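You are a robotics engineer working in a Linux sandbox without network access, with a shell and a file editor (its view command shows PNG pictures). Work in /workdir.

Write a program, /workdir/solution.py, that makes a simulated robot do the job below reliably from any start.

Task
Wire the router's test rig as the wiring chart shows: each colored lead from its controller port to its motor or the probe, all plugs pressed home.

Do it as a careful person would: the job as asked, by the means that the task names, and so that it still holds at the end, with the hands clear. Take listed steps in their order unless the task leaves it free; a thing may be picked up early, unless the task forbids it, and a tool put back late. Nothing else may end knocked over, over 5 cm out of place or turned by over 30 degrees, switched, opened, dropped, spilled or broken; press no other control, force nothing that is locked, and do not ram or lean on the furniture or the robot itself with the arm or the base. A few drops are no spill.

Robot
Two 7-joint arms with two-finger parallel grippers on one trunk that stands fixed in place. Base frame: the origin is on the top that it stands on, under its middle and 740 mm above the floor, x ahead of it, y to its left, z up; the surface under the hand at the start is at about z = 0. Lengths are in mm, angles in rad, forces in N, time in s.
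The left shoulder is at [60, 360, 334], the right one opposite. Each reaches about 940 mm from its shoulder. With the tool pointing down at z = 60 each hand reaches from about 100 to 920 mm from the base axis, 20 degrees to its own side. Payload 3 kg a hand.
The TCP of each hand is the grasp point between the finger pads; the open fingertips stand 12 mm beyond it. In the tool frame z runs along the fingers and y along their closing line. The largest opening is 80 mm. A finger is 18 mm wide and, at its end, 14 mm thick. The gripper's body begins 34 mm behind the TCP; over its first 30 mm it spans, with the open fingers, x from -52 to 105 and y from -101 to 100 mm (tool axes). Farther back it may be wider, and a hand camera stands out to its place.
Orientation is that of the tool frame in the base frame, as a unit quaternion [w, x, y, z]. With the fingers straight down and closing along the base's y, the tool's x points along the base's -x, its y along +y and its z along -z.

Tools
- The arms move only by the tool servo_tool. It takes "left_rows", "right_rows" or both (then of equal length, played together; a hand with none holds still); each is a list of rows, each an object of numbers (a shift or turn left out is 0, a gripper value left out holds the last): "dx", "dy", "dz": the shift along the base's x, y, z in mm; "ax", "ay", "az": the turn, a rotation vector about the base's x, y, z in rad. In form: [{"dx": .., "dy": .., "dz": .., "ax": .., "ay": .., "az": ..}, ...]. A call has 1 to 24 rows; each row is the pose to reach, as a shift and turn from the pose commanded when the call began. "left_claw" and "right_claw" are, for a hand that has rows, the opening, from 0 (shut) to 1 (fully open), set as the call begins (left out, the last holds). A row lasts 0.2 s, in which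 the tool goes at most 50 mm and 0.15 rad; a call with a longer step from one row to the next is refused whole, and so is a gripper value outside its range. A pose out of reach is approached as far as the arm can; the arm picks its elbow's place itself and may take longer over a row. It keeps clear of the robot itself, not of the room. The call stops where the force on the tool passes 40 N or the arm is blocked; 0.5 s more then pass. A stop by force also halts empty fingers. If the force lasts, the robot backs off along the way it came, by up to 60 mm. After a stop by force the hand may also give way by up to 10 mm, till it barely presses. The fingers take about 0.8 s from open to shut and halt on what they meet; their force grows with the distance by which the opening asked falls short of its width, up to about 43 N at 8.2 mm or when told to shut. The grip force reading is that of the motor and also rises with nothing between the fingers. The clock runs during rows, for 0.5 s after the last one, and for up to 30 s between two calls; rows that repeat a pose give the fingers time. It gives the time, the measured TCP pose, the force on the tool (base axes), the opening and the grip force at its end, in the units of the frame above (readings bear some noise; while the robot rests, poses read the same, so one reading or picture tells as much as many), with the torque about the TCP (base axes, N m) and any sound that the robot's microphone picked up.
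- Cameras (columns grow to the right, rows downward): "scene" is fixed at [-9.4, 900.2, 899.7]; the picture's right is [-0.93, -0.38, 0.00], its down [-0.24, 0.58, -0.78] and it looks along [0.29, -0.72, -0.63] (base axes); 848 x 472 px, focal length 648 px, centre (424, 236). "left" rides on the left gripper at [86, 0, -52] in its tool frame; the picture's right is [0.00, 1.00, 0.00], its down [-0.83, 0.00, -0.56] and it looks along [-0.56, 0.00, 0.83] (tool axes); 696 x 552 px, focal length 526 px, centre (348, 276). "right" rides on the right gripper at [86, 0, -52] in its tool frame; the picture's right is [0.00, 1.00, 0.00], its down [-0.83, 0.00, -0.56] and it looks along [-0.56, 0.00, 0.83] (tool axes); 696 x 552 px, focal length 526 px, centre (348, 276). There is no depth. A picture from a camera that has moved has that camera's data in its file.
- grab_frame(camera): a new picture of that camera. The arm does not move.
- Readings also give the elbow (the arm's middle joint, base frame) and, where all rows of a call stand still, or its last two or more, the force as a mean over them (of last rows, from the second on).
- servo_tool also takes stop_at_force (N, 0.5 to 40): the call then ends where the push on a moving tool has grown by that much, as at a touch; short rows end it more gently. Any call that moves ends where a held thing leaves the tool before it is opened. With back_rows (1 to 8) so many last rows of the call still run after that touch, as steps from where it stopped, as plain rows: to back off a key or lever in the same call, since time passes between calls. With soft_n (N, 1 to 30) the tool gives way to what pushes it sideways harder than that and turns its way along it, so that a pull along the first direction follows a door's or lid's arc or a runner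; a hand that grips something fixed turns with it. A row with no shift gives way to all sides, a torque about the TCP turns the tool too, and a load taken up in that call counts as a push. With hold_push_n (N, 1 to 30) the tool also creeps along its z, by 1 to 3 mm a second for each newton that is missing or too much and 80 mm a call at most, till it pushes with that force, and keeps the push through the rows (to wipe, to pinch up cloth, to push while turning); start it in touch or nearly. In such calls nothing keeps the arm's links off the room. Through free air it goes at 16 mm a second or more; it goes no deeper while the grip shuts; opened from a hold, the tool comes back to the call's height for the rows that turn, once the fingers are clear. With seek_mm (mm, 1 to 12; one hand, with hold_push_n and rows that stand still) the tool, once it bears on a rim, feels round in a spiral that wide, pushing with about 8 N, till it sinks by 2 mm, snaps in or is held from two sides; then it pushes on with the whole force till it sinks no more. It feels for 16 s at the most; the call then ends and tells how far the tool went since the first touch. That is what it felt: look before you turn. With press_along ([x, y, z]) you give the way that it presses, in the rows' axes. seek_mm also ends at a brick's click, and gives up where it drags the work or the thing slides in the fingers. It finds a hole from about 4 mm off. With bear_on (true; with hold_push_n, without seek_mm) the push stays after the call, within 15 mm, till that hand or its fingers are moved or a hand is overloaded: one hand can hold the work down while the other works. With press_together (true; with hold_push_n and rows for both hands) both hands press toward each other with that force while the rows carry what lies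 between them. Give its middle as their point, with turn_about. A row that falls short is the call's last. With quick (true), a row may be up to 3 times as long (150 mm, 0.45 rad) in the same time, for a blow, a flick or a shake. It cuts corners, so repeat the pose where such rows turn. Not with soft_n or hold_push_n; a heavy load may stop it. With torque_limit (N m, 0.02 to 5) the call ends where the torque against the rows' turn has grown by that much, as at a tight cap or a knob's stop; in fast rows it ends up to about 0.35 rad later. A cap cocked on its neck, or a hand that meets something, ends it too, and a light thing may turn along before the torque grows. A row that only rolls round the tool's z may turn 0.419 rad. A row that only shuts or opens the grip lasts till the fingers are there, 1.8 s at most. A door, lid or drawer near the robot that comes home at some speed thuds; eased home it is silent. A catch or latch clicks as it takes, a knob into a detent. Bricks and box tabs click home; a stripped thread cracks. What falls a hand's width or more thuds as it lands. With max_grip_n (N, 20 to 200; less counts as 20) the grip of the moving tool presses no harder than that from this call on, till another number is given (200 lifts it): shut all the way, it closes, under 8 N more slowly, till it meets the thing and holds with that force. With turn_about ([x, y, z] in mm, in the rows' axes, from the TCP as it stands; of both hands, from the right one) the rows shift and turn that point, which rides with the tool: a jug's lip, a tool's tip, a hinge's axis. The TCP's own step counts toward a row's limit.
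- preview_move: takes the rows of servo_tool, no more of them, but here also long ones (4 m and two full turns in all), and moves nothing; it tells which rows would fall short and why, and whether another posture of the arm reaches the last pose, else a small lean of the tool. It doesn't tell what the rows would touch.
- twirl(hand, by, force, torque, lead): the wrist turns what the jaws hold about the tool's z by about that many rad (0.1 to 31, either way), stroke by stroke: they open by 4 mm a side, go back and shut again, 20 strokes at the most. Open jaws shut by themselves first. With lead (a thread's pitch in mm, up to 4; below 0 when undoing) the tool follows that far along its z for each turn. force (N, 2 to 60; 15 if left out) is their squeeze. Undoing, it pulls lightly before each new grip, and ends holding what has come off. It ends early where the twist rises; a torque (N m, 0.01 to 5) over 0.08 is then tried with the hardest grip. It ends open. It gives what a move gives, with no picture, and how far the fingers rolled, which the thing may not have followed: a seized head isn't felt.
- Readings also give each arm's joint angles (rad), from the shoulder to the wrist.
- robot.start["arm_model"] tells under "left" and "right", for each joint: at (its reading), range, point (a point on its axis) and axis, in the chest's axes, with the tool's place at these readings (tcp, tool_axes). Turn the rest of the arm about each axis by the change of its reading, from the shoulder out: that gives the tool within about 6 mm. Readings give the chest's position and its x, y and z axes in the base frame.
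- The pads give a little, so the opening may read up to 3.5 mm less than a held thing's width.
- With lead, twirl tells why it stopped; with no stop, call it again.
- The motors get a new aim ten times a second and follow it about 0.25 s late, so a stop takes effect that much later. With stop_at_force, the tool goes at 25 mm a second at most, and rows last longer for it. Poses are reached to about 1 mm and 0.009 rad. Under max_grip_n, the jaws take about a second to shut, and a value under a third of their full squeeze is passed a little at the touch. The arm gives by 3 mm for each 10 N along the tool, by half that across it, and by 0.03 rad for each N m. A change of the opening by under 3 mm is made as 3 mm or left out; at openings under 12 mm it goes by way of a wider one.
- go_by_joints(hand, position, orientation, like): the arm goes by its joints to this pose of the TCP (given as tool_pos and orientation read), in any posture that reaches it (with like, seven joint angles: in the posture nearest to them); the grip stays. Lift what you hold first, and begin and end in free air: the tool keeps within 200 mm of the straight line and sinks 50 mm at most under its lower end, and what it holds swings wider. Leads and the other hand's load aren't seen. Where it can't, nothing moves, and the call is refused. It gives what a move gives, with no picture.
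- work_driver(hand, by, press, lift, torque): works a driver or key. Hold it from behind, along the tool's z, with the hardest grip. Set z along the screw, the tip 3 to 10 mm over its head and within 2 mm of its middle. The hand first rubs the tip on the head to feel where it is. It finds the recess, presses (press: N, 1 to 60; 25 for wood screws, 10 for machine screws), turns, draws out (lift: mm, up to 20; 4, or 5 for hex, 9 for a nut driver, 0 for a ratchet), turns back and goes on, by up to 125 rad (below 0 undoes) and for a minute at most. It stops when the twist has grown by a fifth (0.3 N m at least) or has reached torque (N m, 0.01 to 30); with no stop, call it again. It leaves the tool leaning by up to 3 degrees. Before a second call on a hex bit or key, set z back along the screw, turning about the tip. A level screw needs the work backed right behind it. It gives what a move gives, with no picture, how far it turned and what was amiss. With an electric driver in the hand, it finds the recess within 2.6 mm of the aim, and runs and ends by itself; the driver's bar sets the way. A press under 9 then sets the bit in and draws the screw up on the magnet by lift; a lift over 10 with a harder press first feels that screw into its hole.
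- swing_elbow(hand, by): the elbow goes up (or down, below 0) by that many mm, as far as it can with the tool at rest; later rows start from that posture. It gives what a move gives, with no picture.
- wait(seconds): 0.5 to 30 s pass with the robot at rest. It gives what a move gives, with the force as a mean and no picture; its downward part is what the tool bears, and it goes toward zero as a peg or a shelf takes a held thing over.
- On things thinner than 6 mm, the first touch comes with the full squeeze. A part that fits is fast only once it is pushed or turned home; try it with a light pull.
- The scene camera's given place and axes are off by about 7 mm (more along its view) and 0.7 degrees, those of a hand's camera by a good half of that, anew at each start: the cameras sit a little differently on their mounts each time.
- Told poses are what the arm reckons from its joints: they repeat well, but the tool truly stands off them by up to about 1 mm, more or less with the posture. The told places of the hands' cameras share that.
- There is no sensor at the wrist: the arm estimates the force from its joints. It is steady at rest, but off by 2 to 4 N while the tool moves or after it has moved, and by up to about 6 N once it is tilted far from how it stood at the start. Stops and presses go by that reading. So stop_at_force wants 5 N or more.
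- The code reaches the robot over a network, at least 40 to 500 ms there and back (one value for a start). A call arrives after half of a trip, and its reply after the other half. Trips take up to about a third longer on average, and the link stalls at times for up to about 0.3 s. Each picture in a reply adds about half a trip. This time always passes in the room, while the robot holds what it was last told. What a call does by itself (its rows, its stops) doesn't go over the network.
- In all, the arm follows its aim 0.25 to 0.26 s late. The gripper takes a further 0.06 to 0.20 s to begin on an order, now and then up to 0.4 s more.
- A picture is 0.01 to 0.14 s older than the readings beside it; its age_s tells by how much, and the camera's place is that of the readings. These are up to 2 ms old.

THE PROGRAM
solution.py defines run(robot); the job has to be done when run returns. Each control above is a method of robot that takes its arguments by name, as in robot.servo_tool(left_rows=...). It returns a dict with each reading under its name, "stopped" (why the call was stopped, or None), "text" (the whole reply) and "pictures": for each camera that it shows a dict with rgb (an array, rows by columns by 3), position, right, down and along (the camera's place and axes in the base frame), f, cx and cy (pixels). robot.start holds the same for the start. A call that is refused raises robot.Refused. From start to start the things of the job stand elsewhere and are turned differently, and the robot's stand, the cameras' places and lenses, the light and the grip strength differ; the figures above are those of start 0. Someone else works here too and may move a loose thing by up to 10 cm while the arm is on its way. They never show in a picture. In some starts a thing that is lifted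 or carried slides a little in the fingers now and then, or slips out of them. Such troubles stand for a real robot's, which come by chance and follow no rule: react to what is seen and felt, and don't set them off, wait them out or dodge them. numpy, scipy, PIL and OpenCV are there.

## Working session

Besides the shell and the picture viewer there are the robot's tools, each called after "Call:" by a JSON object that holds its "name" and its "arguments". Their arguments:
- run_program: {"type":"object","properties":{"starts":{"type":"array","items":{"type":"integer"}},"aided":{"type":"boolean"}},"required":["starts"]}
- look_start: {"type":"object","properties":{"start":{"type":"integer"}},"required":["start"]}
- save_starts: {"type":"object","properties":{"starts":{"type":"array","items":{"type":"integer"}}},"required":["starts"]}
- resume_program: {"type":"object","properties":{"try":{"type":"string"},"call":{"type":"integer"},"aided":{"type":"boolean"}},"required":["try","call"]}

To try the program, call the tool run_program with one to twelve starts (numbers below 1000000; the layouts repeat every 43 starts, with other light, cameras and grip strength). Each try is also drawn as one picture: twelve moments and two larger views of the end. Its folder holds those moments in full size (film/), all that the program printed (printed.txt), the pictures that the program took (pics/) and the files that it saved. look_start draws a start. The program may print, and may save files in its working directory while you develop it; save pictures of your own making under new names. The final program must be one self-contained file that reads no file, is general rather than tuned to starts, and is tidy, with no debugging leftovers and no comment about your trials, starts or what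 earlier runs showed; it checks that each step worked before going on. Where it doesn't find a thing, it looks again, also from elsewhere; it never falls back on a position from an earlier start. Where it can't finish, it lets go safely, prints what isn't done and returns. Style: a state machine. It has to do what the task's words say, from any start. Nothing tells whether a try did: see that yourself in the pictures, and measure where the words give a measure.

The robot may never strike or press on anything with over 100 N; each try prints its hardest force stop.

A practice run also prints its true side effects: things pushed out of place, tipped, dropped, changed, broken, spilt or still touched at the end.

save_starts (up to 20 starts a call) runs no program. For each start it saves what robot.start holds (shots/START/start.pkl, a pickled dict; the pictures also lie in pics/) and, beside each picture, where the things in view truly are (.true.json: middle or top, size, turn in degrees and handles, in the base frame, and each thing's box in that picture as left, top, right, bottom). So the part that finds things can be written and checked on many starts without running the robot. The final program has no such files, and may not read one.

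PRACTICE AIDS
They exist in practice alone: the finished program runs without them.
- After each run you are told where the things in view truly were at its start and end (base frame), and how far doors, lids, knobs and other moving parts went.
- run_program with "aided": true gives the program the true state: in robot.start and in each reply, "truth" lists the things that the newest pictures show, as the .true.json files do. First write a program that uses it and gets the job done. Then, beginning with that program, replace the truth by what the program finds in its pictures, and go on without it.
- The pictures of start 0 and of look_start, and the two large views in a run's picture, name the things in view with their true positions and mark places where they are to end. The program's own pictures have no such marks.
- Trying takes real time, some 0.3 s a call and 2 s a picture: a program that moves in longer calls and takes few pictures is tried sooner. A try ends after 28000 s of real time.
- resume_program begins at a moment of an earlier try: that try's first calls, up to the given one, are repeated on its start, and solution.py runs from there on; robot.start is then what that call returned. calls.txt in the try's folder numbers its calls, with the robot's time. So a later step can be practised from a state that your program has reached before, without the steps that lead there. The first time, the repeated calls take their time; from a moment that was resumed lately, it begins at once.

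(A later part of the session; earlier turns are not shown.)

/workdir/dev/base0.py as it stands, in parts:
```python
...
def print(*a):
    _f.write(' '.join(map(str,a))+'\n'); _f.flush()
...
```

View /workdir/runs/049_start128/film.png

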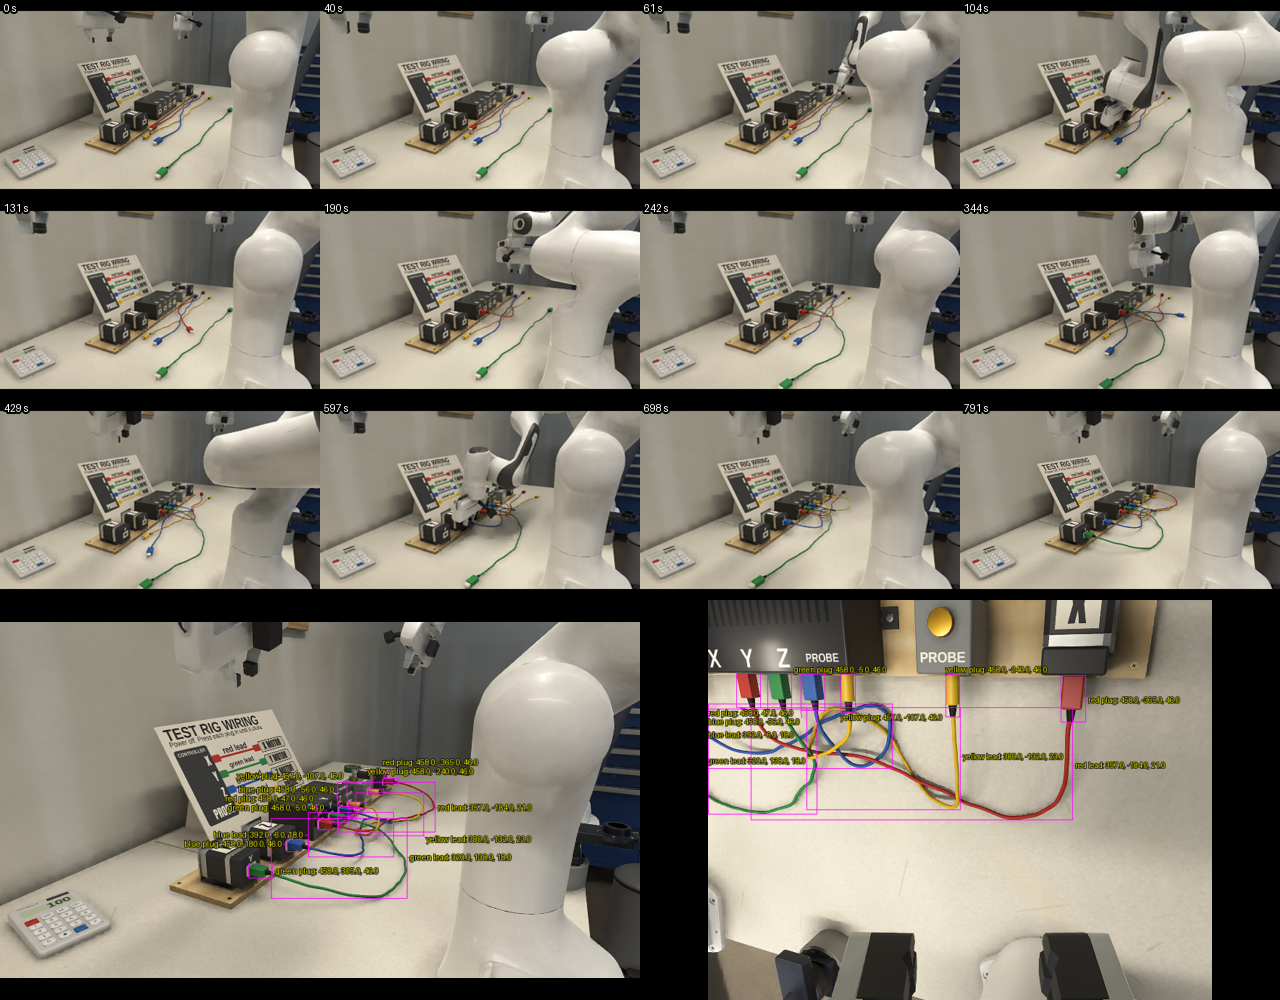

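View /workdir/runs/049_start131/film.png

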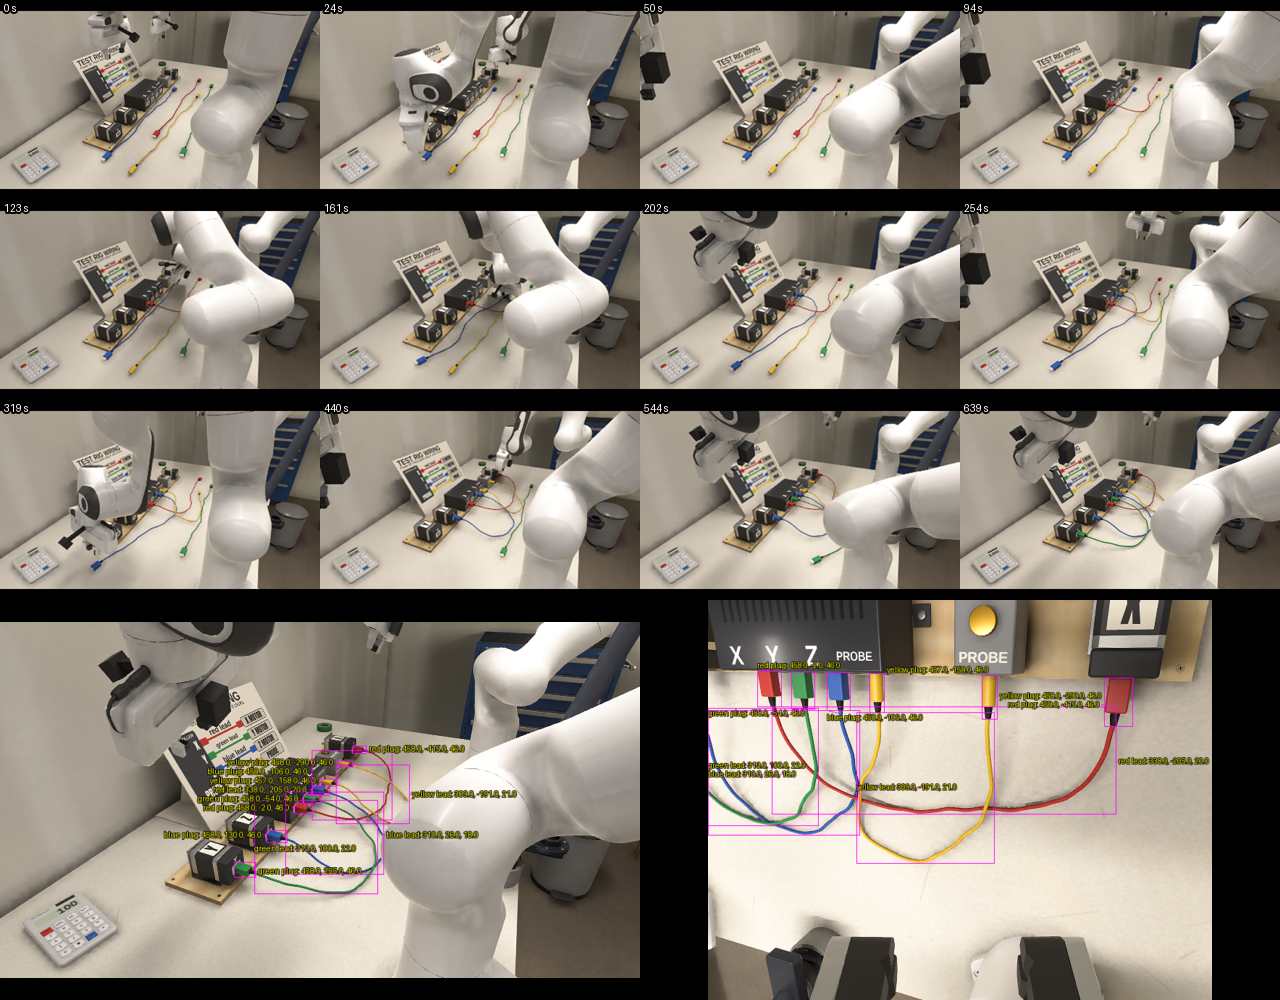

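```bash
cd /workdir; awk '{ $1="";$2="";$3=""; print }' runs/049_start131/calls.txt | sort | uniq -c; dev/build.sh log; cat dev/tail_log.py; cat dev/src/e_arm.py
```

```text
      6    go_by_joints
     66    grab_frame
     72    preview_move
    222    servo_tool
built 1909
MOST_ROUNDS = 40
def _pl(p): return '%s(%.1f,%.1f,%.1f h%.0f p%.2f r%.2f s%.2f%s)' % (p.color[0], *p.centre, np.degrees(p.heading), p.pitch, np.arctan2(p.axes[2, 1], p.axes[2, 2]), p.score, ' cov' * int(p.covered) + ' EDGE' * int(p.on_edge))
def _ps(p): return '%s(%d,%d h%.0f s%.1f%s)' % (p.color[0], *p.centre[:2], np.degrees(p.heading), p.score, ' cov' * int(p.covered) + ' EDGE' * int(p.on_edge))
def _truth(robot, color=None):
    return ' '.join('%s(%d,%d,%d h%d t%d)' % (t['name'][0], *t['centre'], (t['yaw'] + 270) % 360 - 180, t['tilt']) for t in robot.truth or [] if t['name'].endswith('plug') and (color is None or t['name'].startswith(color)))
def run(robot):
    robot = Spy(robot); drive(robot, Job(robot), State.LOCATE_RIG)
def drive(robot, job, state):
    import traceback
    trail = ['']; fail = job.failure
    def failure(*a):
        log('  FAILED in', state.name); trail[-1] += '!%s@%d' % (state.name[:4], robot.n); return fail(*a)
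    job.failure = failure
    try:
        while state is not State.DONE:
            log('==', state.name, 'call', robot.n); robot.tag = state.name; t = _time.process_time()
            new = job.step(state); g = job.chosen
            if _time.process_time() - t > 4: log('  cpu %.1f' % (_time.process_time() - t))
            if state is State.LOCATE_RIG and job.rig: log('  rig', job.rig.mounts, job.rig.origin, job.rig.heading, [(s.label, s.on_controller, s.point.round(1).tolist()) for s in job.rig.sockets]); _pk.dump(job.rig.mounts, open('mounts.pkl', 'wb')); _pk.dump({k: v if k != 'sockets' else [(s.label, s.on_controller, s.point) for s in v] for k, v in job.rig.__dict__.items()}, open('rig.pkl', 'wb'))
            if state in (State.SURVEY, State.SEARCH) and job.scene: log('  scene', *map(_ps, job.scene.plugs), job.scene.missing or '', 'filled', ''.join(str(int(s.filled)) for s in job.rig.sockets)); log('  truth', _truth(robot))
            if state is State.SEARCH: trail.append('?%s@%d' % (''.join(c[0] for c in job.scene.missing), robot.n))
            if state in (State.PLAN, State.INSPECT) and g and new not in (State.GIVE_UP, State.SEARCH, State.CLEAR_WAY): log('  grasp', g.hold.name, g.arm.hand, _pl(g.plug), g.pose[0], 'lean %.2f cost %.0f' % (g.lean, g.cost), '->', job.socket.name, _truth(robot, g.plug.color) if state is State.INSPECT else '')
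            if new is State.INSPECT: trail.append(g.plug.color[0] + ('HAUL' if job.planner.needs_hauling(g.plug) else g.hold.name[0] if not g.roll else 'R%d' % g.roll) + 'b' * int(g.hold is Hold.SIDES and g.held.axes[0, 0] < 0) + 'x' * int(g.arm.side * g.pose[0][1] < 0) + 'e' * int(g.plug.on_edge and not g.roll))
            if state in (State.RESEAT, State.CLEAR_WAY): trail.append('%s(%s)@%d' % (state.name, job.socket and job.socket.color[0] + 'mc'[job.socket.on_controller], robot.n))
            if state is State.MEASURE and job.held:
                a = job.arm; log('  held', _pl(job.held.carried_to(a.position, a.axes)), 'in tool', job.held.centre, 'was', g.held.centre, _truth(robot, g.plug.color))
            if state is State.PRESS: log('  depth %.1f' % job.nose_depth()); trail[-1] += '+' if job.socket.filled else '-@%d' % robot.n
            state = new
    except Exception:
        log(traceback.format_exc()); print(traceback.format_exc()[-600:])
    msg = ' '.join(trail) + ' | t=%s real %.0f' % (robot.last['t'], _time.time() - _T0)
    log('TRAIL', msg); print(msg)
# ---------------------------------------------------------------- arms

# How far the arm is kept unfolded on a route, in the order in which these are tried.
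SPANS = (290, 340, 245)


@cache
def hand_shape(opening):
    palm = [(x * half, y * 101, z) for half, z in ((22, -34), (32, -52), (32, -80))
            for x in np.linspace(-1, 1, 9) for y in np.linspace(-1, 1, 19) if 1 in (abs(x), abs(y))]
    fittings = [(x, y, z) for y in (-26, 0, 26)
                for x, z in ((-52, -45), (-53, -62), (-53, -82), (-50, -105), (60, -56), (92, -49), (105, -66))]
    fingers = [(x, side * (opening / 2 + y), z) for x in (-9, 9) for side in (-1, 1)
               for y, z in ((0, 12.5), (15, 12.5), (20, -6), (26, -25))]
    return np.array(palm + fittings + fingers)


def hand_points(pose, opening):
    """Points on the outside of the hand, at the pose and on the way down to it."""
    points = pose[0] + hand_shape(opening) @ pose[1].T
    return np.vstack([points + rise * UP for rise in (0, 14, 28)])


class Arm:
    """One arm: straight moves through waypoints, each a (position, axes) pair, and its camera."""

    def __init__(self, robot, hand):
        self.robot, self.hand, self.side = robot, hand, HANDS[hand]
        self.rig = None
        self.home = (np.array([415.0, 375.0 * self.side, 380.0]),
                     turn([1, 0, 0], -0.34 * self.side) @ tool_axes(0, 0.25))
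        self.aside = np.array([400.0, 620.0 * self.side, 400.0]), tool_axes(0.65 * self.side, 0.1)
        self.home_joints = np.array([0.3, -0.85, -0.4, 2.7, 0.0, 1.0, -3.15])
        self.shoulder = (np.array(robot.start["chest position"])
                         + np.array(robot.start["chest axes"]).T @ robot.start["arm_model"][hand]["point"][1])
        self.note(robot.start)

    def note(self, reply, aim=None):
        """Take over a reply's readings. Rows count from `self.aim`, the pose last commanded."""
        self.reply = reply
        w, x, y, z = reply[f"{self.hand}_orientation"]
        self.position = np.array(reply[f"{self.hand}_tool_pos"])
        self.axes = Rotation.from_quat([x, y, z, w]).as_matrix()
        self.force = np.array(reply[f"{self.hand}_contact_force"])
        self.width = reply[f"{self.hand}_grip_width"]
        self.joints = np.array(reply[f"{self.hand}_joint angles"])
        self.aim = aim if aim is not None and self.is_at(aim, 1.3, 0.012) else (self.position, self.axes)

    def is_at(self, pose, shift, angle):
        return (np.linalg.norm(self.position - pose[0]) < shift
                and np.linalg.norm(rotvec(self.axes @ pose[1].T)) < angle)

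    def row(self, pose):
        values = np.concatenate([pose[0] - self.aim[0], rotvec(pose[1] @ self.aim[1].T)])
        return dict(zip(("dx", "dy", "dz", "ax", "ay", "az"), values.tolist()))

    def outward_heading(self, axes):
        """The tool's heading, counted toward the arm's own side and on round the back, as the wrist can turn."""
        return wrap(self.side * np.arctan2(axes[1, 0], axes[0, 0]) - 1.1) + 1.1

    def swing(self, first, last):
        """How far the hand turns about the vertical from one pose to another."""
        return self.side * (self.outward_heading(last[1]) - self.outward_heading(first[1]))

    def between(self, first, last, share):
        """The pose part of the way from one pose to another."""
        swing = self.swing(first, last)
        tilt = rotvec(first[1].T @ turn(UP, -swing) @ last[1])
        return (first[0] + share * (last[0] - first[0]),
                turn(UP, share * swing) @ first[1] @ Rotation.from_rotvec(share * tilt).as_matrix())

    def steps(self, waypoints, stride):
        poses = []
        for first, last in zip([self.aim, *waypoints], waypoints):
            angle = 2 * np.linalg.norm(rotvec(self.between(first, last, 0.5)[1] @ first[1].T))
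            count = int(np.ceil(max(np.linalg.norm(last[0] - first[0]) / stride, angle / 0.135, 0.5)))
            poses += [self.between(first, last, step / count) for step in range(1, count + 1)]
        return poses

    def span(self, pose):
        """How far the arm is unfolded at the pose, and the way from the shoulder to the wrist."""
        out = pose[0] - WRIST * pose[1][:, 2] - self.shoulder
        return np.hypot(np.hypot(*out[:2]) - 88, out[2]), out

    def unfolded(self, pose, least):
        """The pose with the wrist leant and shifted outward till the arm spans `least`, and clear of the rig."""
        span, out = self.span(pose)
        if span >= least:
            return pose
        outward, tilt = unit(out * [1, 1, 0]), min((least - span) / WRIST, 0.4)
        position = pose[0] + (least - span - WRIST * tilt) * outward
        axes = turn(np.cross(UP, outward), tilt) @ pose[1]
        while self.rig.clearance(hand_points((position, axes), self.width)) < 20:
            position = position + 10 * UP
        return position, axes

    def route(self, stops, least):
        """Waypoints along the stops that bend round the shoulder where the arm would fold too far."""
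        poses = [self.between(first, last, third / 3) for first, last in zip(stops, stops[1:]) for third in range(3)]
        return [self.unfolded(pose, least) for pose in poses + [stops[-1]]] + [stops[-1]]

    def servo(self, poses, opening=None, **options):
        if opening is not None:
            options[f"{self.hand}_claw"] = opening / 80
        self.note(self.robot.servo_tool(**{f"{self.hand}_rows": [self.row(p) for p in poses]}, **options), poses[-1])

    @property
    def hindered(self):
        return bool(self.reply["stopped"]) or any("out of reach" in key for key in self.reply)

    def move(self, waypoints, stride=45.0, **options):
        """Returns whether the arm got through unhindered."""
        poses = self.steps(waypoints, stride)
        while poses:
            part, poses = poses[:20], poses[20:]
            self.servo(part, **options)
            if self.hindered:
                return False
            if poses:
                self.aim = part[-1]
        return True

    def shift(self, offset, **options):
        return self.move([(self.aim[0] + offset, self.aim[1])], **options)

    def touch_down(self, pose):
        """Go down to the pose gently. A stop counts as a touch only if a force remains or if it comes again."""
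        for _ in range(3):
            self.aim, height = (self.position, self.axes), self.position[2]
            self.move([raised(pose, (height + pose[0][2]) / 2), pose], stride=2.7, stop_at_force=6)
            if self.position[2] < pose[0][2] + 1.5 or self.force[2] > 5 or self.position[2] > height - 1:
                break

    def grip(self, opening):
        self.servo([self.aim], opening)

    def travel(self, stops, stride=45.0, **options):
        """Go through the stops, in free air, by the first route that the arm can follow."""
        route = next(filter(self.can_follow, (self.route([self.aim, *stops], least) for least in SPANS)), None)
        return route is not None and self.move(route, stride, **options)

    def gate(self, pose):
        """The place in the free corridor from which the hand goes down to that pose."""
        return np.array([np.clip(pose[0][0], CORRIDOR, self.home[0][0]), pose[0][1], max(pose[0][2], 190)]), pose[1]

    def climb(self):
        """Raise the hand from a cramped posture: swing the arm about its shoulder, unfolded a little if need be."""
        def way(more):
            poses = [(self.shoulder + swing @ (out + more * unit(out * [1, 1, 0])), swing @ self.axes)
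                     for swing in (turn(np.cross(out, UP), angle) for angle in np.arange(0, 0.9, 0.1))]
            return [pose for pose in poses if pose[0][2] < 320]

        out = self.position - self.shoulder
        ways = [poses for poses in map(way, (0, 35, 70))
                if poses and all(self.rig.clearance(hand_points(pose, self.width)) > 0 for pose in poses)]
        self.move(next(filter(self.can_follow, ways), way(0)), stride=25)

    def go_home(self):
        """Up, out into the corridor and home; by the joints if that fails or leaves the arm in an odd posture."""
        for _ in range(3):
            if self.position[2] < CARRY_HEIGHT - 5:
                self.move([raised(self.aim, CARRY_HEIGHT)], stride=20)
            if not self.is_at(self.home, 10, 0.1) and not self.travel([self.gate(self.aim), self.home]):
                self.climb()
            if self.is_at(self.home, 10, 0.1) and np.abs(self.joints - self.home_joints).max() < 0.47:
                return True
            if self.position[2] > 200 and self.go_by_joints(self.home, self.home_joints):
                return True
        return self.is_at(self.home, 60, 0.4)

    def ease(self, pose):
        """Roughly how far the pose lies inside the arm's reach and away from the other arm's foot (mm)."""
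        position, axes = pose
        span, out = self.span(pose)
        heading = self.outward_heading(axes)
        roll = heading - self.side * np.arctan2(out[1], out[0])
        apart = np.linalg.norm(([position, self.shoulder + out] - self.shoulder * [1, -1, 1])[:, :2], axis=1).min()
        wrist_room = min(roll + 0.45, 5.0 - roll, heading + 1.5, 3.8 - heading)
        return min(span - 190, 700 - span, apart - 195, 150 * wrist_room)

    def strain(self, pose):
        """What speaks against a pose that the arm can just reach, or only folded up."""
        ease = self.ease(pose)
        return max(0, 20 - ease) + max(0, 80 - ease) / 15 + max(0, 305 - self.span(pose)[0]) / 6

    def can_follow(self, waypoints):
        try:
            reply = self.robot.preview_move(**{f"{self.hand}_rows": [self.row(p) for p in waypoints]})
        except self.robot.Refused:
            return False
        return "fall short" not in reply["text"]

    def go_by_joints(self, pose, like):
        x, y, z, w = Rotation.from_matrix(pose[1]).as_quat().tolist()
        try:
            self.note(self.robot.go_by_joints(hand=self.hand, position=pose[0].tolist(), orientation=[w, x, y, z],
                                              like=[float(j) for j in like]), pose)
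        except self.robot.Refused:
            return False
        return self.is_at(pose, 10, 0.1)

    def look(self):
        view = View(self.robot.grab_frame(camera=self.hand)["pictures"][self.hand])
        return view.corrected(self.rig.mounts[self.hand]) if self.rig else view


def move_together(robot, goals):
    """Move both arms at once, each straight to its pose."""
    count = max(len(arm.steps([pose], 45.0)) for arm, pose in goals)
    starts = [arm.aim for arm, _ in goals]
    for first in range(0, count, 20):
        shares = np.arange(first + 1, min(first + 20, count) + 1) / count
        paths = [[arm.between(start, pose, share) for share in shares] for start, (arm, pose) in zip(starts, goals)]
        reply = robot.servo_tool(**{f"{arm.hand}_rows": [arm.row(p) for p in path]
                                    for (arm, _), path in zip(goals, paths)})
        for (arm, _), path in zip(goals, paths):
            arm.note(reply, path[-1])
        if any(arm.hindered for arm, _ in goals):
            return False
    return True
```

Call:
{"name": "run_program", "arguments": {"starts": [131,124]}}

```text
start 131: the program ran to its end; ended at 746 s after 413 calls; force stops 0; side effects: none; picture: runs/050_start131/film.png
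truly, at the start (base frame, mm): green lead middle [226.0, -105.0, 3.0]; green plug middle [215.0, 203.0, 8.0], turned 2.0 degrees; green plug middle [238.0, -413.0, 8.0], turned -178.0 degrees; yellow lead middle [315.0, 52.0, 3.0]; yellow plug middle [347.0, 358.0, 7.0], turned -6.0 degrees; yellow plug middle [284.0, -254.0, 7.0], turned 174.0 degrees; red lead middle [342.0, -158.0, 3.0]; red plug middle [355.0, 150.0, 8.0], turned -2.0 degrees; red plug middle [331.0, -466.0, 8.0], turned 178.0 degrees; blue lead middle [451.0, 35.0, 3.0]; blue plug middle [468.0, 342.0, 8.0], turned -3.0 degrees; blue plug middle [435.0, -273.0, 8.0], turned 177.0 degrees; wiring chart middle [725.0, -82.0, 133.0], turned -92.0 degrees; insulating tape middle [690.0, -660.0, 10.0], turned -90.0 degrees
truly, at the end (base frame, mm): green lead middle [312.0, 95.0, 24.0]; green plug middle [458.0, 255.0, 47.0], turned -90.0 degrees; green plug middle [457.0, -54.0, 47.0], turned -89.0 degrees; yellow lead middle [305.0, -209.0, 19.0]; yellow plug middle [458.0, -158.0, 46.0], turned -90.0 degrees; yellow plug middle [458.0, -290.0, 46.0], turned -90.0 degrees; red lead middle [338.0, -209.0, 20.0]; red plug middle [458.0, -3.0, 46.0], turned -88.0 degrees; red plug middle [458.0, -415.0, 46.0], turned -91.0 degrees; blue lead middle [308.0, 15.0, 18.0]; blue plug middle [458.0, 130.0, 46.0], turned -91.0 degrees; blue plug middle [458.0, -106.0, 46.0], turned -90.0 degrees
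 rS+ bEx bSbx+ ySbx+ bS+ ySx+ RESEAT(yc)@205-@211+ rS+ gE!INSP@259 gE!INSP@272 RESEAT(yc)@282-@288+ gCx gSbx+ ?@359 gCx gSx+ | t=745.2 real 1203

start 124: the program ran to its end; ended at 756 s after 421 calls; force stops 0; side effects: none; picture: runs/050_start124/film.png
truly, at the start (base frame, mm): green lead middle [237.0, -72.0, 3.0]; green plug middle [242.0, 236.0, 8.0], turned -1.0 degrees; green plug middle [232.0, -380.0, 8.0], turned 179.0 degrees; yellow lead middle [300.0, -18.0, 3.0]; yellow plug middle [281.0, 289.0, 7.0], turned 4.0 degrees; yellow plug middle [320.0, -325.0, 7.0], turned -176.0 degrees; red lead middle [446.0, -207.0, 3.0]; red plug middle [455.0, 101.0, 8.0], turned -2.0 degrees; red plug middle [438.0, -515.0, 8.0], turned 178.0 degrees; blue lead middle [366.0, -35.0, 3.0]; blue plug middle [336.0, 272.0, 8.0], turned 6.0 degrees; blue plug middle [397.0, -341.0, 8.0], turned -174.0 degrees; wiring chart middle [729.0, -78.0, 133.0], turned -89.0 degrees
truly, at the end (base frame, mm): green lead middle [313.0, 103.0, 21.0]; green plug middle [458.0, 255.0, 46.0], turned -90.0 degrees; green plug middle [458.0, -54.0, 47.0], turned -90.0 degrees; yellow lead middle [339.0, -148.0, 24.0]; yellow plug middle [457.0, -157.0, 46.0], turned -94.0 degrees; yellow plug middle [458.0, -290.0, 46.0], turned -90.0 degrees; red lead middle [339.0, -207.0, 18.0]; red plug middle [458.0, -2.0, 46.0], turned -90.0 degrees; red plug middle [458.0, -415.0, 46.0], turned -90.0 degrees; blue lead middle [310.0, 17.0, 17.0]; blue plug middle [458.0, 130.0, 46.0], turned -90.0 degrees; blue plug middle [458.0, -106.0, 46.0], turned -90.0 degrees
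 ?@43 bEx ?@76 bSbx+ ?@112 ySbx+ ?@149 yS+ ?@184 rE ?@215 rS+ ?@249 bSbx+ ?@285 rS+ gCx gSbx+ gEx gSx+ | t=754.9 real 1180
```

```bash
cd /workdir; cp dev/pure_048.py solution.py; python3 - <<'E'
import re
p=0; out=[]
for l in open('runs/049_start131/calls.txt'):
    n,t,_,k=l.split()[:4]; t=float(t)
    out.append('%s:%s%.1f'%(n,{'servo_tool':'s','grab_frame':'G','preview_move':'p','go_by_joints':'J'}[k],t-p)); p=t
print(' '.join(out))
E
ls runs/049_start131/pics | grep png | tr '\n' ' '
grep -n -A32 'RESEAT' runs/050_start131/log.txt | cut -c1-260 | head -90
```

```text
1:s1.7 2:s1.4 3:G0.2 4:G0.3 5:s1.7 6:G0.2 7:G0.3 8:s2.3 9:G0.2 10:G0.3 11:s3.3 12:G0.2 13:G0.3 14:s2.4 15:G0.2 16:G0.3 17:s2.1 18:G0.3 19:G0.3 20:s3.6 21:G0.2 22:G0.3 23:s1.9 24:G0.3 25:G0.3 26:s2.6 27:G0.3 28:G0.3 29:s3.3 30:G0.1 31:G0.4 32:s3.0 33:s3.2 34:G0.2 35:G0.3 36:s5.1 37:p7.0 38:p0.2 39:p0.3 40:s4.5 41:G0.2 42:s1.7 43:s2.9 44:s2.3 45:s1.2 46:s1.5 47:p0.2 48:s3.6 49:s1.1 50:G0.2 51:s1.2 52:s1.3 53:s4.0 54:s1.5 55:s1.6 56:s1.3 57:p0.3 58:s4.1 59:p0.3 60:s2.9 61:G0.2 62:G0.3 63:s4.2 64:p8.8 65:p0.2 66:p0.2 67:s5.8 68:s2.0 69:G0.2 70:s1.4 71:s2.7 72:s2.1 73:s1.9 74:s1.5 75:p2.4 76:p0.2 77:s2.2 78:s1.4 79:s0.9 80:p0.2 81:s4.7 82:s1.3 83:J1.8 84:p0.2 85:s3.0 86:G0.2 87:G0.3 88:s4.3 89:p3.3 90:p0.2 91:p0.3 92:s4.9 93:s1.9 94:G0.5 95:s2.2 96:s2.7 97:s2.0 98:s1.1 99:s1.5 100:p0.3 101:s4.1 102:s1.2 103:G0.2 104:s1.2 105:s1.4 106:s8.6 107:s1.9 108:s6.8 109:s1.1 110:s1.3 111:p0.3 112:s4.9 113:s2.6 114:J1.9 115:p0.2 116:s3.0 117:G0.2 118:G0.4 119:s4.3 120:p2.6 121:p0.2 122:p0.2 123:s5.6 124:s2.5 125:G0.2 126:s2.2 127:s2.9 128:s2.0 129:s1.1 130:s1.5 131:p0.3 132:s4.7 133:s1.1 134:G0.3 135:s1.3 136:s1.7 137:s4.2 138:s1.6 139:s1.7 140:s1.3 141:p0.2 142:s4.8 143:s2.5 144:J2.1 145:p0.3 146:s2.9 147:G0.3 148:G0.3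 149:s3.9 150:p0.2 151:s4.2 152:s0.9 153:s1.8 154:s2.3 155:s1.1 156:s1.9 157:s6.9 158:s2.1 159:s1.0 160:G0.2 161:s1.2 162:s1.3 163:s4.7 164:s1.6 165:s1.6 166:s1.3 167:p0.2 168:s3.6 169:p0.2 170:s3.0 171:G0.2 172:G0.4 173:s3.9 174:p2.4 175:p0.3 176:p0.2 177:s3.5 178:G0.2 179:s1.6 180:s3.0 181:s1.9 182:s1.2 183:s1.9 184:p0.2 185:s3.5 186:s1.2 187:G0.2 188:s1.3 189:s1.3 190:s3.9 191:s1.5 192:s1.5 193:s1.4 194:p0.2 195:s3.5 196:p0.3 197:s2.9 198:G0.2 199:G0.4 200:s3.9 201:p1.9 202:p0.2 203:p0.2 204:s5.0 205:s2.5 206:G0.3 207:s1.5 208:s2.9 209:s2.0 210:s1.1 211:s1.5 212:p0.2 213:s3.8 214:s1.1 215:G0.3 216:s1.2 217:s1.6 218:s3.3 219:s1.5 220:s1.6 221:s1.3 222:p0.2 223:s5.0 224:s1.4 225:p0.2 226:s2.9 227:G0.3 228:G0.3 229:s3.9 230:p2.5 231:p0.4 232:p0.2 233:s4.4 234:G0.3 235:s1.7 236:s2.9 237:s2.0 238:s1.1 239:s1.5 240:p0.2 241:s4.8 242:s1.2 243:G0.2 244:s1.4 245:s1.3 246:s3.9 247:s1.6 248:s1.6 249:s1.3 250:p0.3 251:s2.9 252:J1.8 253:p0.2 254:s2.9 255:G0.2 256:G0.4 257:s3.8 258:p1.8 259:p0.3 260:p0.2 261:s5.1 262:s4.8 263:G0.3 264:s1.7 265:s2.7 266:s2.0 267:s1.1 268:s1.3 269:p1.5 270:p0.2 271:s2.2 272:s1.1 273:s1.5 274:s1.2 275:s1.3 276:p0.2 277:s5.1 278:s2.5 279:J2.2 280:p0.2 281:s2.9 282:G0.2 283:G0.4 284:s3.9 285:p1.0 286:p0.2 287:p0.2 288:s5.1 289:s2.6 290:G0.3 291:s1.4 292:s3.0 293:s2.3 294:s1.4 295:s1.5 296:p0.2 297:s4.3 298:s1.1 299:G0.3 300:s1.2 301:s1.5 302:s4.0 303:s1.6 304:s1.6 305:s1.3 306:p0.3 307:s4.1 308:p0.3 309:s2.9 310:G0.2 311:G0.3 312:s3.7 313:p4.1 314:p0.2 315:p0.3 316:s5.1 317:s4.2 318:G0.2 319:s1.7 320:s2.7 321:s1.9 322:s1.2 323:s1.3 324:p2.8 325:p0.3 326:s2.7 327:s1.2 328:s1.8 329:s1.2 330:s1.3 331:p0.3 332:s4.7 333:s1.7 334:J1.8 335:p0.2 336:s2.9 337:G0.2 338:G0.4 339:s3.3 340:p0.5 341:p0.2 342:p0.2 343:s4.9 344:s2.0 345:G0.2 346:s1.5 347:s2.9 348:s1.9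 349:s1.2 350:s1.5 351:p0.2 352:s2.4 353:s1.2 354:G0.2 355:s1.1 356:s1.4 357:s5.2 358:s1.6 359:s1.5 360:s1.3 361:p0.3 362:s4.7 363:p0.2 364:s3.0 365:G0.2 366:G0.3
000_left.png 000_right.png 000_scene.png 003_left.png 004_right.png 007_left.png 008_right.png 010_left.png 011_right.png 014_left.png 015_right.png 017_left.png 018_right.png 021_left.png 022_right.png 024_left.png 025_right.png 028_left.png 029_right.png 031_left.png 032_right.png 035_left.png 036_right.png 040_left.png 041_right.png 050_left.png 061_left.png 074_left.png 075_right.png 085_left.png 105_left.png 106_right.png 115_left.png 125_left.png 143_left.png 144_right.png 152_right.png 162_right.png 177_left.png 178_right.png 192_right.png 204_left.png 205_right.png 212_left.png 221_left.png 233_left.png 234_right.png 242_left.png 252_left.png 265_left.png 266_right.png 272_right.png 282_right.png 295_left.png 296_right.png 304_right.png 324_left.png 325_right.png 332_left.png 342_left.png 354_left.png 355_right.png 362_left.png 382_left.png 383_right.png 391_right.png 400_right.png 412_left.png 413_right.png 279:== RESEAT call 202
280-   #203 servo t=355.2 l n=6 [400.0, 620.9, 400.8] F [-2.7, -2.1, 1.0] w 26.6 j [0.3, -0.7, -0.8, 2.4, -0.5, 1.3, -2.7]   
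281-   #203 servo t=355.2 r n=6 [399.6, -619.4, 400.4] F [-1.8, -1.9, 1.7] w 26.6 j [-0.0, -0.6, -0.5, 2.4, -0.3, 1.2, -2.9]   
282-   #205 servo t=359.8 r n=17 [448.8, -157.8, 94.9] F [-0.4, -0.7, 0.7] w 26.6 j [0.4, 0.2, -0.0, 2.7, -0.6, 0.1, -2.2]   
283-== GRASP call 205
284-   #206 servo t=360.8 r n=1 [448.9, -157.7, 94.8] F [-0.1, -1.2, 1.1] w 26.6 j [0.4, 0.2, -0.0, 2.7, -0.6, 0.1, -2.2]   
285-   #207 servo t=362.5 r n=5 [448.9, -157.4, 70.6] F [-1.5, -0.7, 0.6] w 26.6 j [0.5, 0.3, -0.1, 2.6, -0.7, 0.1, -2.0] {'stop_at_force': 12}  
286-   #208 servo t=364.8 r n=8 [450.6, -157.4, 54.5] F [0.4, -2.2, 1.6] w 26.6 j [0.5, 0.3, -0.2, 2.6, -0.8, 0.0, -2.0] {'stop_at_force': 6}  
287-   #209 servo t=366.1 r n=1 [450.4, -157.9, 54.3] F [-0.4, -2.9, 1.9] w 13.6 j [0.5, 0.3, -0.2, 2.6, -0.8, 0.0, -2.0]   
288-== PRESS call 209
289-   #210 servo t=368.1 r n=6 [450.7, -158.1, 54.3] F [-20.0, -3.9, 6.2] w 13.6 j [0.5, 0.3, -0.1, 2.6, -0.7, 0.1, -2.0] {'hold_push_n': 20}  
290-   #211 servo t=383.3 r n=2 [451.3, -158.1, 54.3] F [-1.7, -1.7, 2.8] w 13.6 j [0.4, 0.3, -0.0, 2.6, -0.7, 0.1, -2.1] {'hold_push_n': 30, 'seek_mm': 3} stopped in row 2 (right hand): it sank and bears again, or is held from two sides; the commanded pose is
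291-  depth 3.7
292-== PULL_OUT call 211
293-   #212 servo t=385.2 r n=6 [427.8, -157.8, 54.3] F [-0.5, -1.8, 2.4] w 13.6 j [0.5, 0.3, -0.1, 2.7, -0.8, 0.1, -2.0] {'stop_at_force': 30}  {'heard': 'pop'}
294-== MEASURE call 212
295-   #213 servo t=386.1 r n=1 [422.7, -158.0, 54.0] F [-0.4, -3.1, 2.2] w 13.6 j [0.6, 0.3, -0.2, 2.7, -0.9, 0.0, -1.9]   
296-   #214 pic right
297-  held y(424.2,-158.1,45.4 h-0 p0.00 r-0.00 s0.00) in tool [-0.2   0.    8.74] was [-0.2   0.    8.74] 
298-== INSERT call 214
299-   #215 servo t=387.6 r n=1 [439.0, -157.7, 54.7] F [-2.9, -2.3, 0.6] w 13.6 j [0.6, 0.3, -0.2, 2.6, -0.8, 0.0, -1.9]   
300-   #216 servo t=388.9 r n=3 [441.9, -158.1, 53.3] F [-3.0, -3.3, 0.3] w 13.6 j [0.6, 0.3, -0.2, 2.6, -0.8, 0.0, -1.9] {'stop_at_force': 9} stopped in row 3 (right hand): the force on the tool changed by as much as was asked; the commanded pose now l 
301-   #217 servo t=392.8 r n=2 [451.7, -158.3, 54.4] F [-4.1, -2.0, 1.8] w 13.6 j [0.4, 0.3, -0.0, 2.6, -0.7, 0.1, -2.1] {'hold_push_n': 24, 'seek_mm': 5} stopped in row 2 (right hand): it sank and bears again, or is held from two sides; the commanded pose is
302-== PRESS call 217
303-   #218 servo t=394.3 r n=4 [451.8, -158.3, 54.4] F [-22.9, -2.1, 6.6] w 13.6 j [0.4, 0.3, 0.0, 2.6, -0.7, 0.1, -2.1] {'hold_push_n': 20}  
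304-  depth 4.1
305-== RELEASE call 218
306-   #219 servo t=395.8 r n=1 [451.8, -158.4, 54.4] F [-2.5, -2.0, 1.9] w 26.6 j [0.4, 0.3, 0.0, 2.6, -0.7, 0.1, -2.1]   
307-   #220 servo t=397.1 r n=3 [437.8, -158.3, 79.2] F [-1.0, -3.0, 1.1] w 26.6 j [0.3, 0.2, 0.1, 2.7, -0.6, 0.1, -2.1]   
308-== SURVEY call 220
309-   #222 servo t=400.9 r n=14 [414.7, -375.3, 380.1] F [-0.1, -3.9, 2.4] w 26.6 j [0.2, -0.8, -0.4, 2.7, 0.1, 1.0, -3.2]   
310-   #224 servo t=404.1 l n=11 [415.4, 375.2, 380.7] F [-2.5, 0.5, 2.0] w 26.6 j [0.6, -1.0, -0.7, 2.7, -0.3, 1.0, -2.9]   
311-   #225 pic left
--
388:== RESEAT call 279
389-   #280 servo t=503.5 l n=6 [399.5, 620.9, 400.5] F [-0.5, -1.7, 2.0] w 26.6 j [0.3, -0.7, -0.8, 2.4, -0.5, 1.2, -2.7]   
390-   #280 servo t=503.5 r n=6 [399.7, -620.5, 400.4] F [-1.7, -0.8, 0.8] w 41.3 j [-0.4, -0.5, -0.2, 2.4, -0.1, 1.1, -3.1]   
391-   #282 servo t=508.1 r n=17 [449.8, -157.7, 95.3] F [-2.6, -1.0, 2.5] w 27.3 j [-0.1, 0.2, 0.5, 2.6, -0.9, 0.2, -1.9]   
392-== GRASP call 282
393-   #283 servo t=509.0 r n=1 [450.0, -158.0, 95.2] F [-2.7, -1.1, 2.5] w 27.3 j [-0.1, 0.2, 0.5, 2.6, -0.9, 0.2, -1.9]   
394-   #284 servo t=510.7 r n=5 [449.4, -157.8, 70.2] F [-2.4, -2.0, 3.0] w 27.3 j [-0.0, 0.3, 0.4, 2.6, -1.1, 0.2, -1.8] {'stop_at_force': 12}  
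395-   #285 servo t=512.7 r n=6 [450.2, -158.0, 54.9] F [-0.4, -1.8, 2.0] w 27.3 j [0.0, 0.3, 0.3, 2.6, -1.2, 0.2, -1.7] {'stop_at_force': 6}  
396-   #286 servo t=513.8 r n=1 [450.1, -158.0, 54.7] F [-0.2, -2.1, 1.9] w 13.6 j [0.0, 0.3, 0.3, 2.6, -1.2, 0.2, -1.7]   
397-== PRESS call 286
398-   #287 servo t=515.8 r n=6 [450.4, -158.0, 54.6] F [-19.7, -4.2, 7.1] w 13.6 j [0.0, 0.3, 0.3, 2.6, -1.1, 0.2, -1.7] {'hold_push_n': 20}  
399-   #288 servo t=532.8 r n=2 [450.6, -158.6, 55.8] F [-1.1, -1.8, -0.3] w 13.6 j [0.0, 0.3, 0.3, 2.6, -1.1, 0.2, -1.7] {'hold_push_n': 30, 'seek_mm': 3} stopped in row 2 (right hand): it sank and bears again, or is held from two sides; the commanded pose is
400-  depth 2.3
401-== PULL_OUT call 288
402-   #289 servo t=534.7 r n=6 [428.3, -159.0, 56.0] F [-2.8, -1.5, 0.3] w 13.6 j [0.0, 0.3, 0.3, 2.6, -1.2, 0.2, -1.7] {'stop_at_force': 30}  {'heard': 'pop'}
403-== MEASURE call 289
404-   #290 servo t=535.7 r n=1 [423.3, -158.2, 54.3] F [-2.5, -1.6, 1.6] w 13.6 j [0.1, 0.3, 0.3, 2.6, -1.3, 0.2, -1.6]   
405-   #291 pic right
406-  held y(423.9,-158.2,45.3 h0 p0.00 r-0.00 s0.00) in tool [-1.17 -0.    8.95] was [-1.17 -0.    8.95] 
407-== INSERT call 291
408-   #292 servo t=537.0 r n=1 [440.7, -158.1, 55.3] F [-0.6, -1.2, 1.3] w 13.6 j [0.0, 0.3, 0.3, 2.6, -1.2, 0.2, -1.6]   
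409-   #293 servo t=538.3 r n=3 [441.5, -158.1, 55.4] F [-1.3, -1.9, 3.9] w 13.6 j [0.0, 0.3, 0.3, 2.6, -1.2, 0.2, -1.7] {'stop_at_force': 9} stopped in row 2 (right hand): the force on the tool changed by as much as was asked; the commanded pose now l 
410-   #294 servo t=542.2 r n=2 [450.9, -158.5, 56.1] F [-0.3, -1.3, 2.4] w 13.6 j [-0.0, 0.3, 0.4, 2.6, -1.1, 0.2, -1.8] {'hold_push_n': 24, 'seek_mm': 5} stopped in row 2 (right hand): it sank and bears again, or is held from two sides; the commanded pose is
411-== PRESS call 294
412-   #295 servo t=543.8 r n=4 [451.2, -158.4, 55.8] F [-19.5, -3.5, 7.1] w 13.6 j [-0.0, 0.3, 0.4, 2.6, -1.1, 0.2, -1.8] {'hold_push_n': 20}  
413-  depth 2.7
414-== RELEASE call 295
415-   #296 servo t=545.3 r n=1 [451.2, -158.4, 55.8] F [0.2, -1.9, 2.3] w 27.6 j [-0.0, 0.3, 0.4, 2.6, -1.1, 0.2, -1.8]   
416-   #297 servo t=546.6 r n=3 [438.0, -158.6, 80.7] F [-0.7, -3.3, 2.9] w 27.6 j [-0.1, 0.2, 0.5, 2.6, -0.9, 0.2, -1.9]   
417-== SURVEY call 297
418-   #299 servo t=550.5 r n=14 [414.6, -374.8, 380.4] F [0.3, -3.5, 1.0] w 27.6 j [-0.1, -0.8, -0.1, 2.7, 0.4, 1.0, -3.4]   
419-   #301 servo t=553.6 l n=11 [414.2, 375.2, 380.3] F [-0.3, 0.5, 1.4] w 26.6 j [0.6, -1.0, -0.7, 2.7, -0.3, 1.0, -2.9]   
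420-   #302 pic left
--
571:TRAIL  rS+ bEx bSbx+ ySbx+ bS+ ySx+ RESEAT(yc)@205-@211+ rS+ gE!INSP@259 gE!INSP@272 RESEAT(yc)@282-@288+ gCx gSbx+ ?@359 gCx gSx+ | t=745.2 real 1203
```

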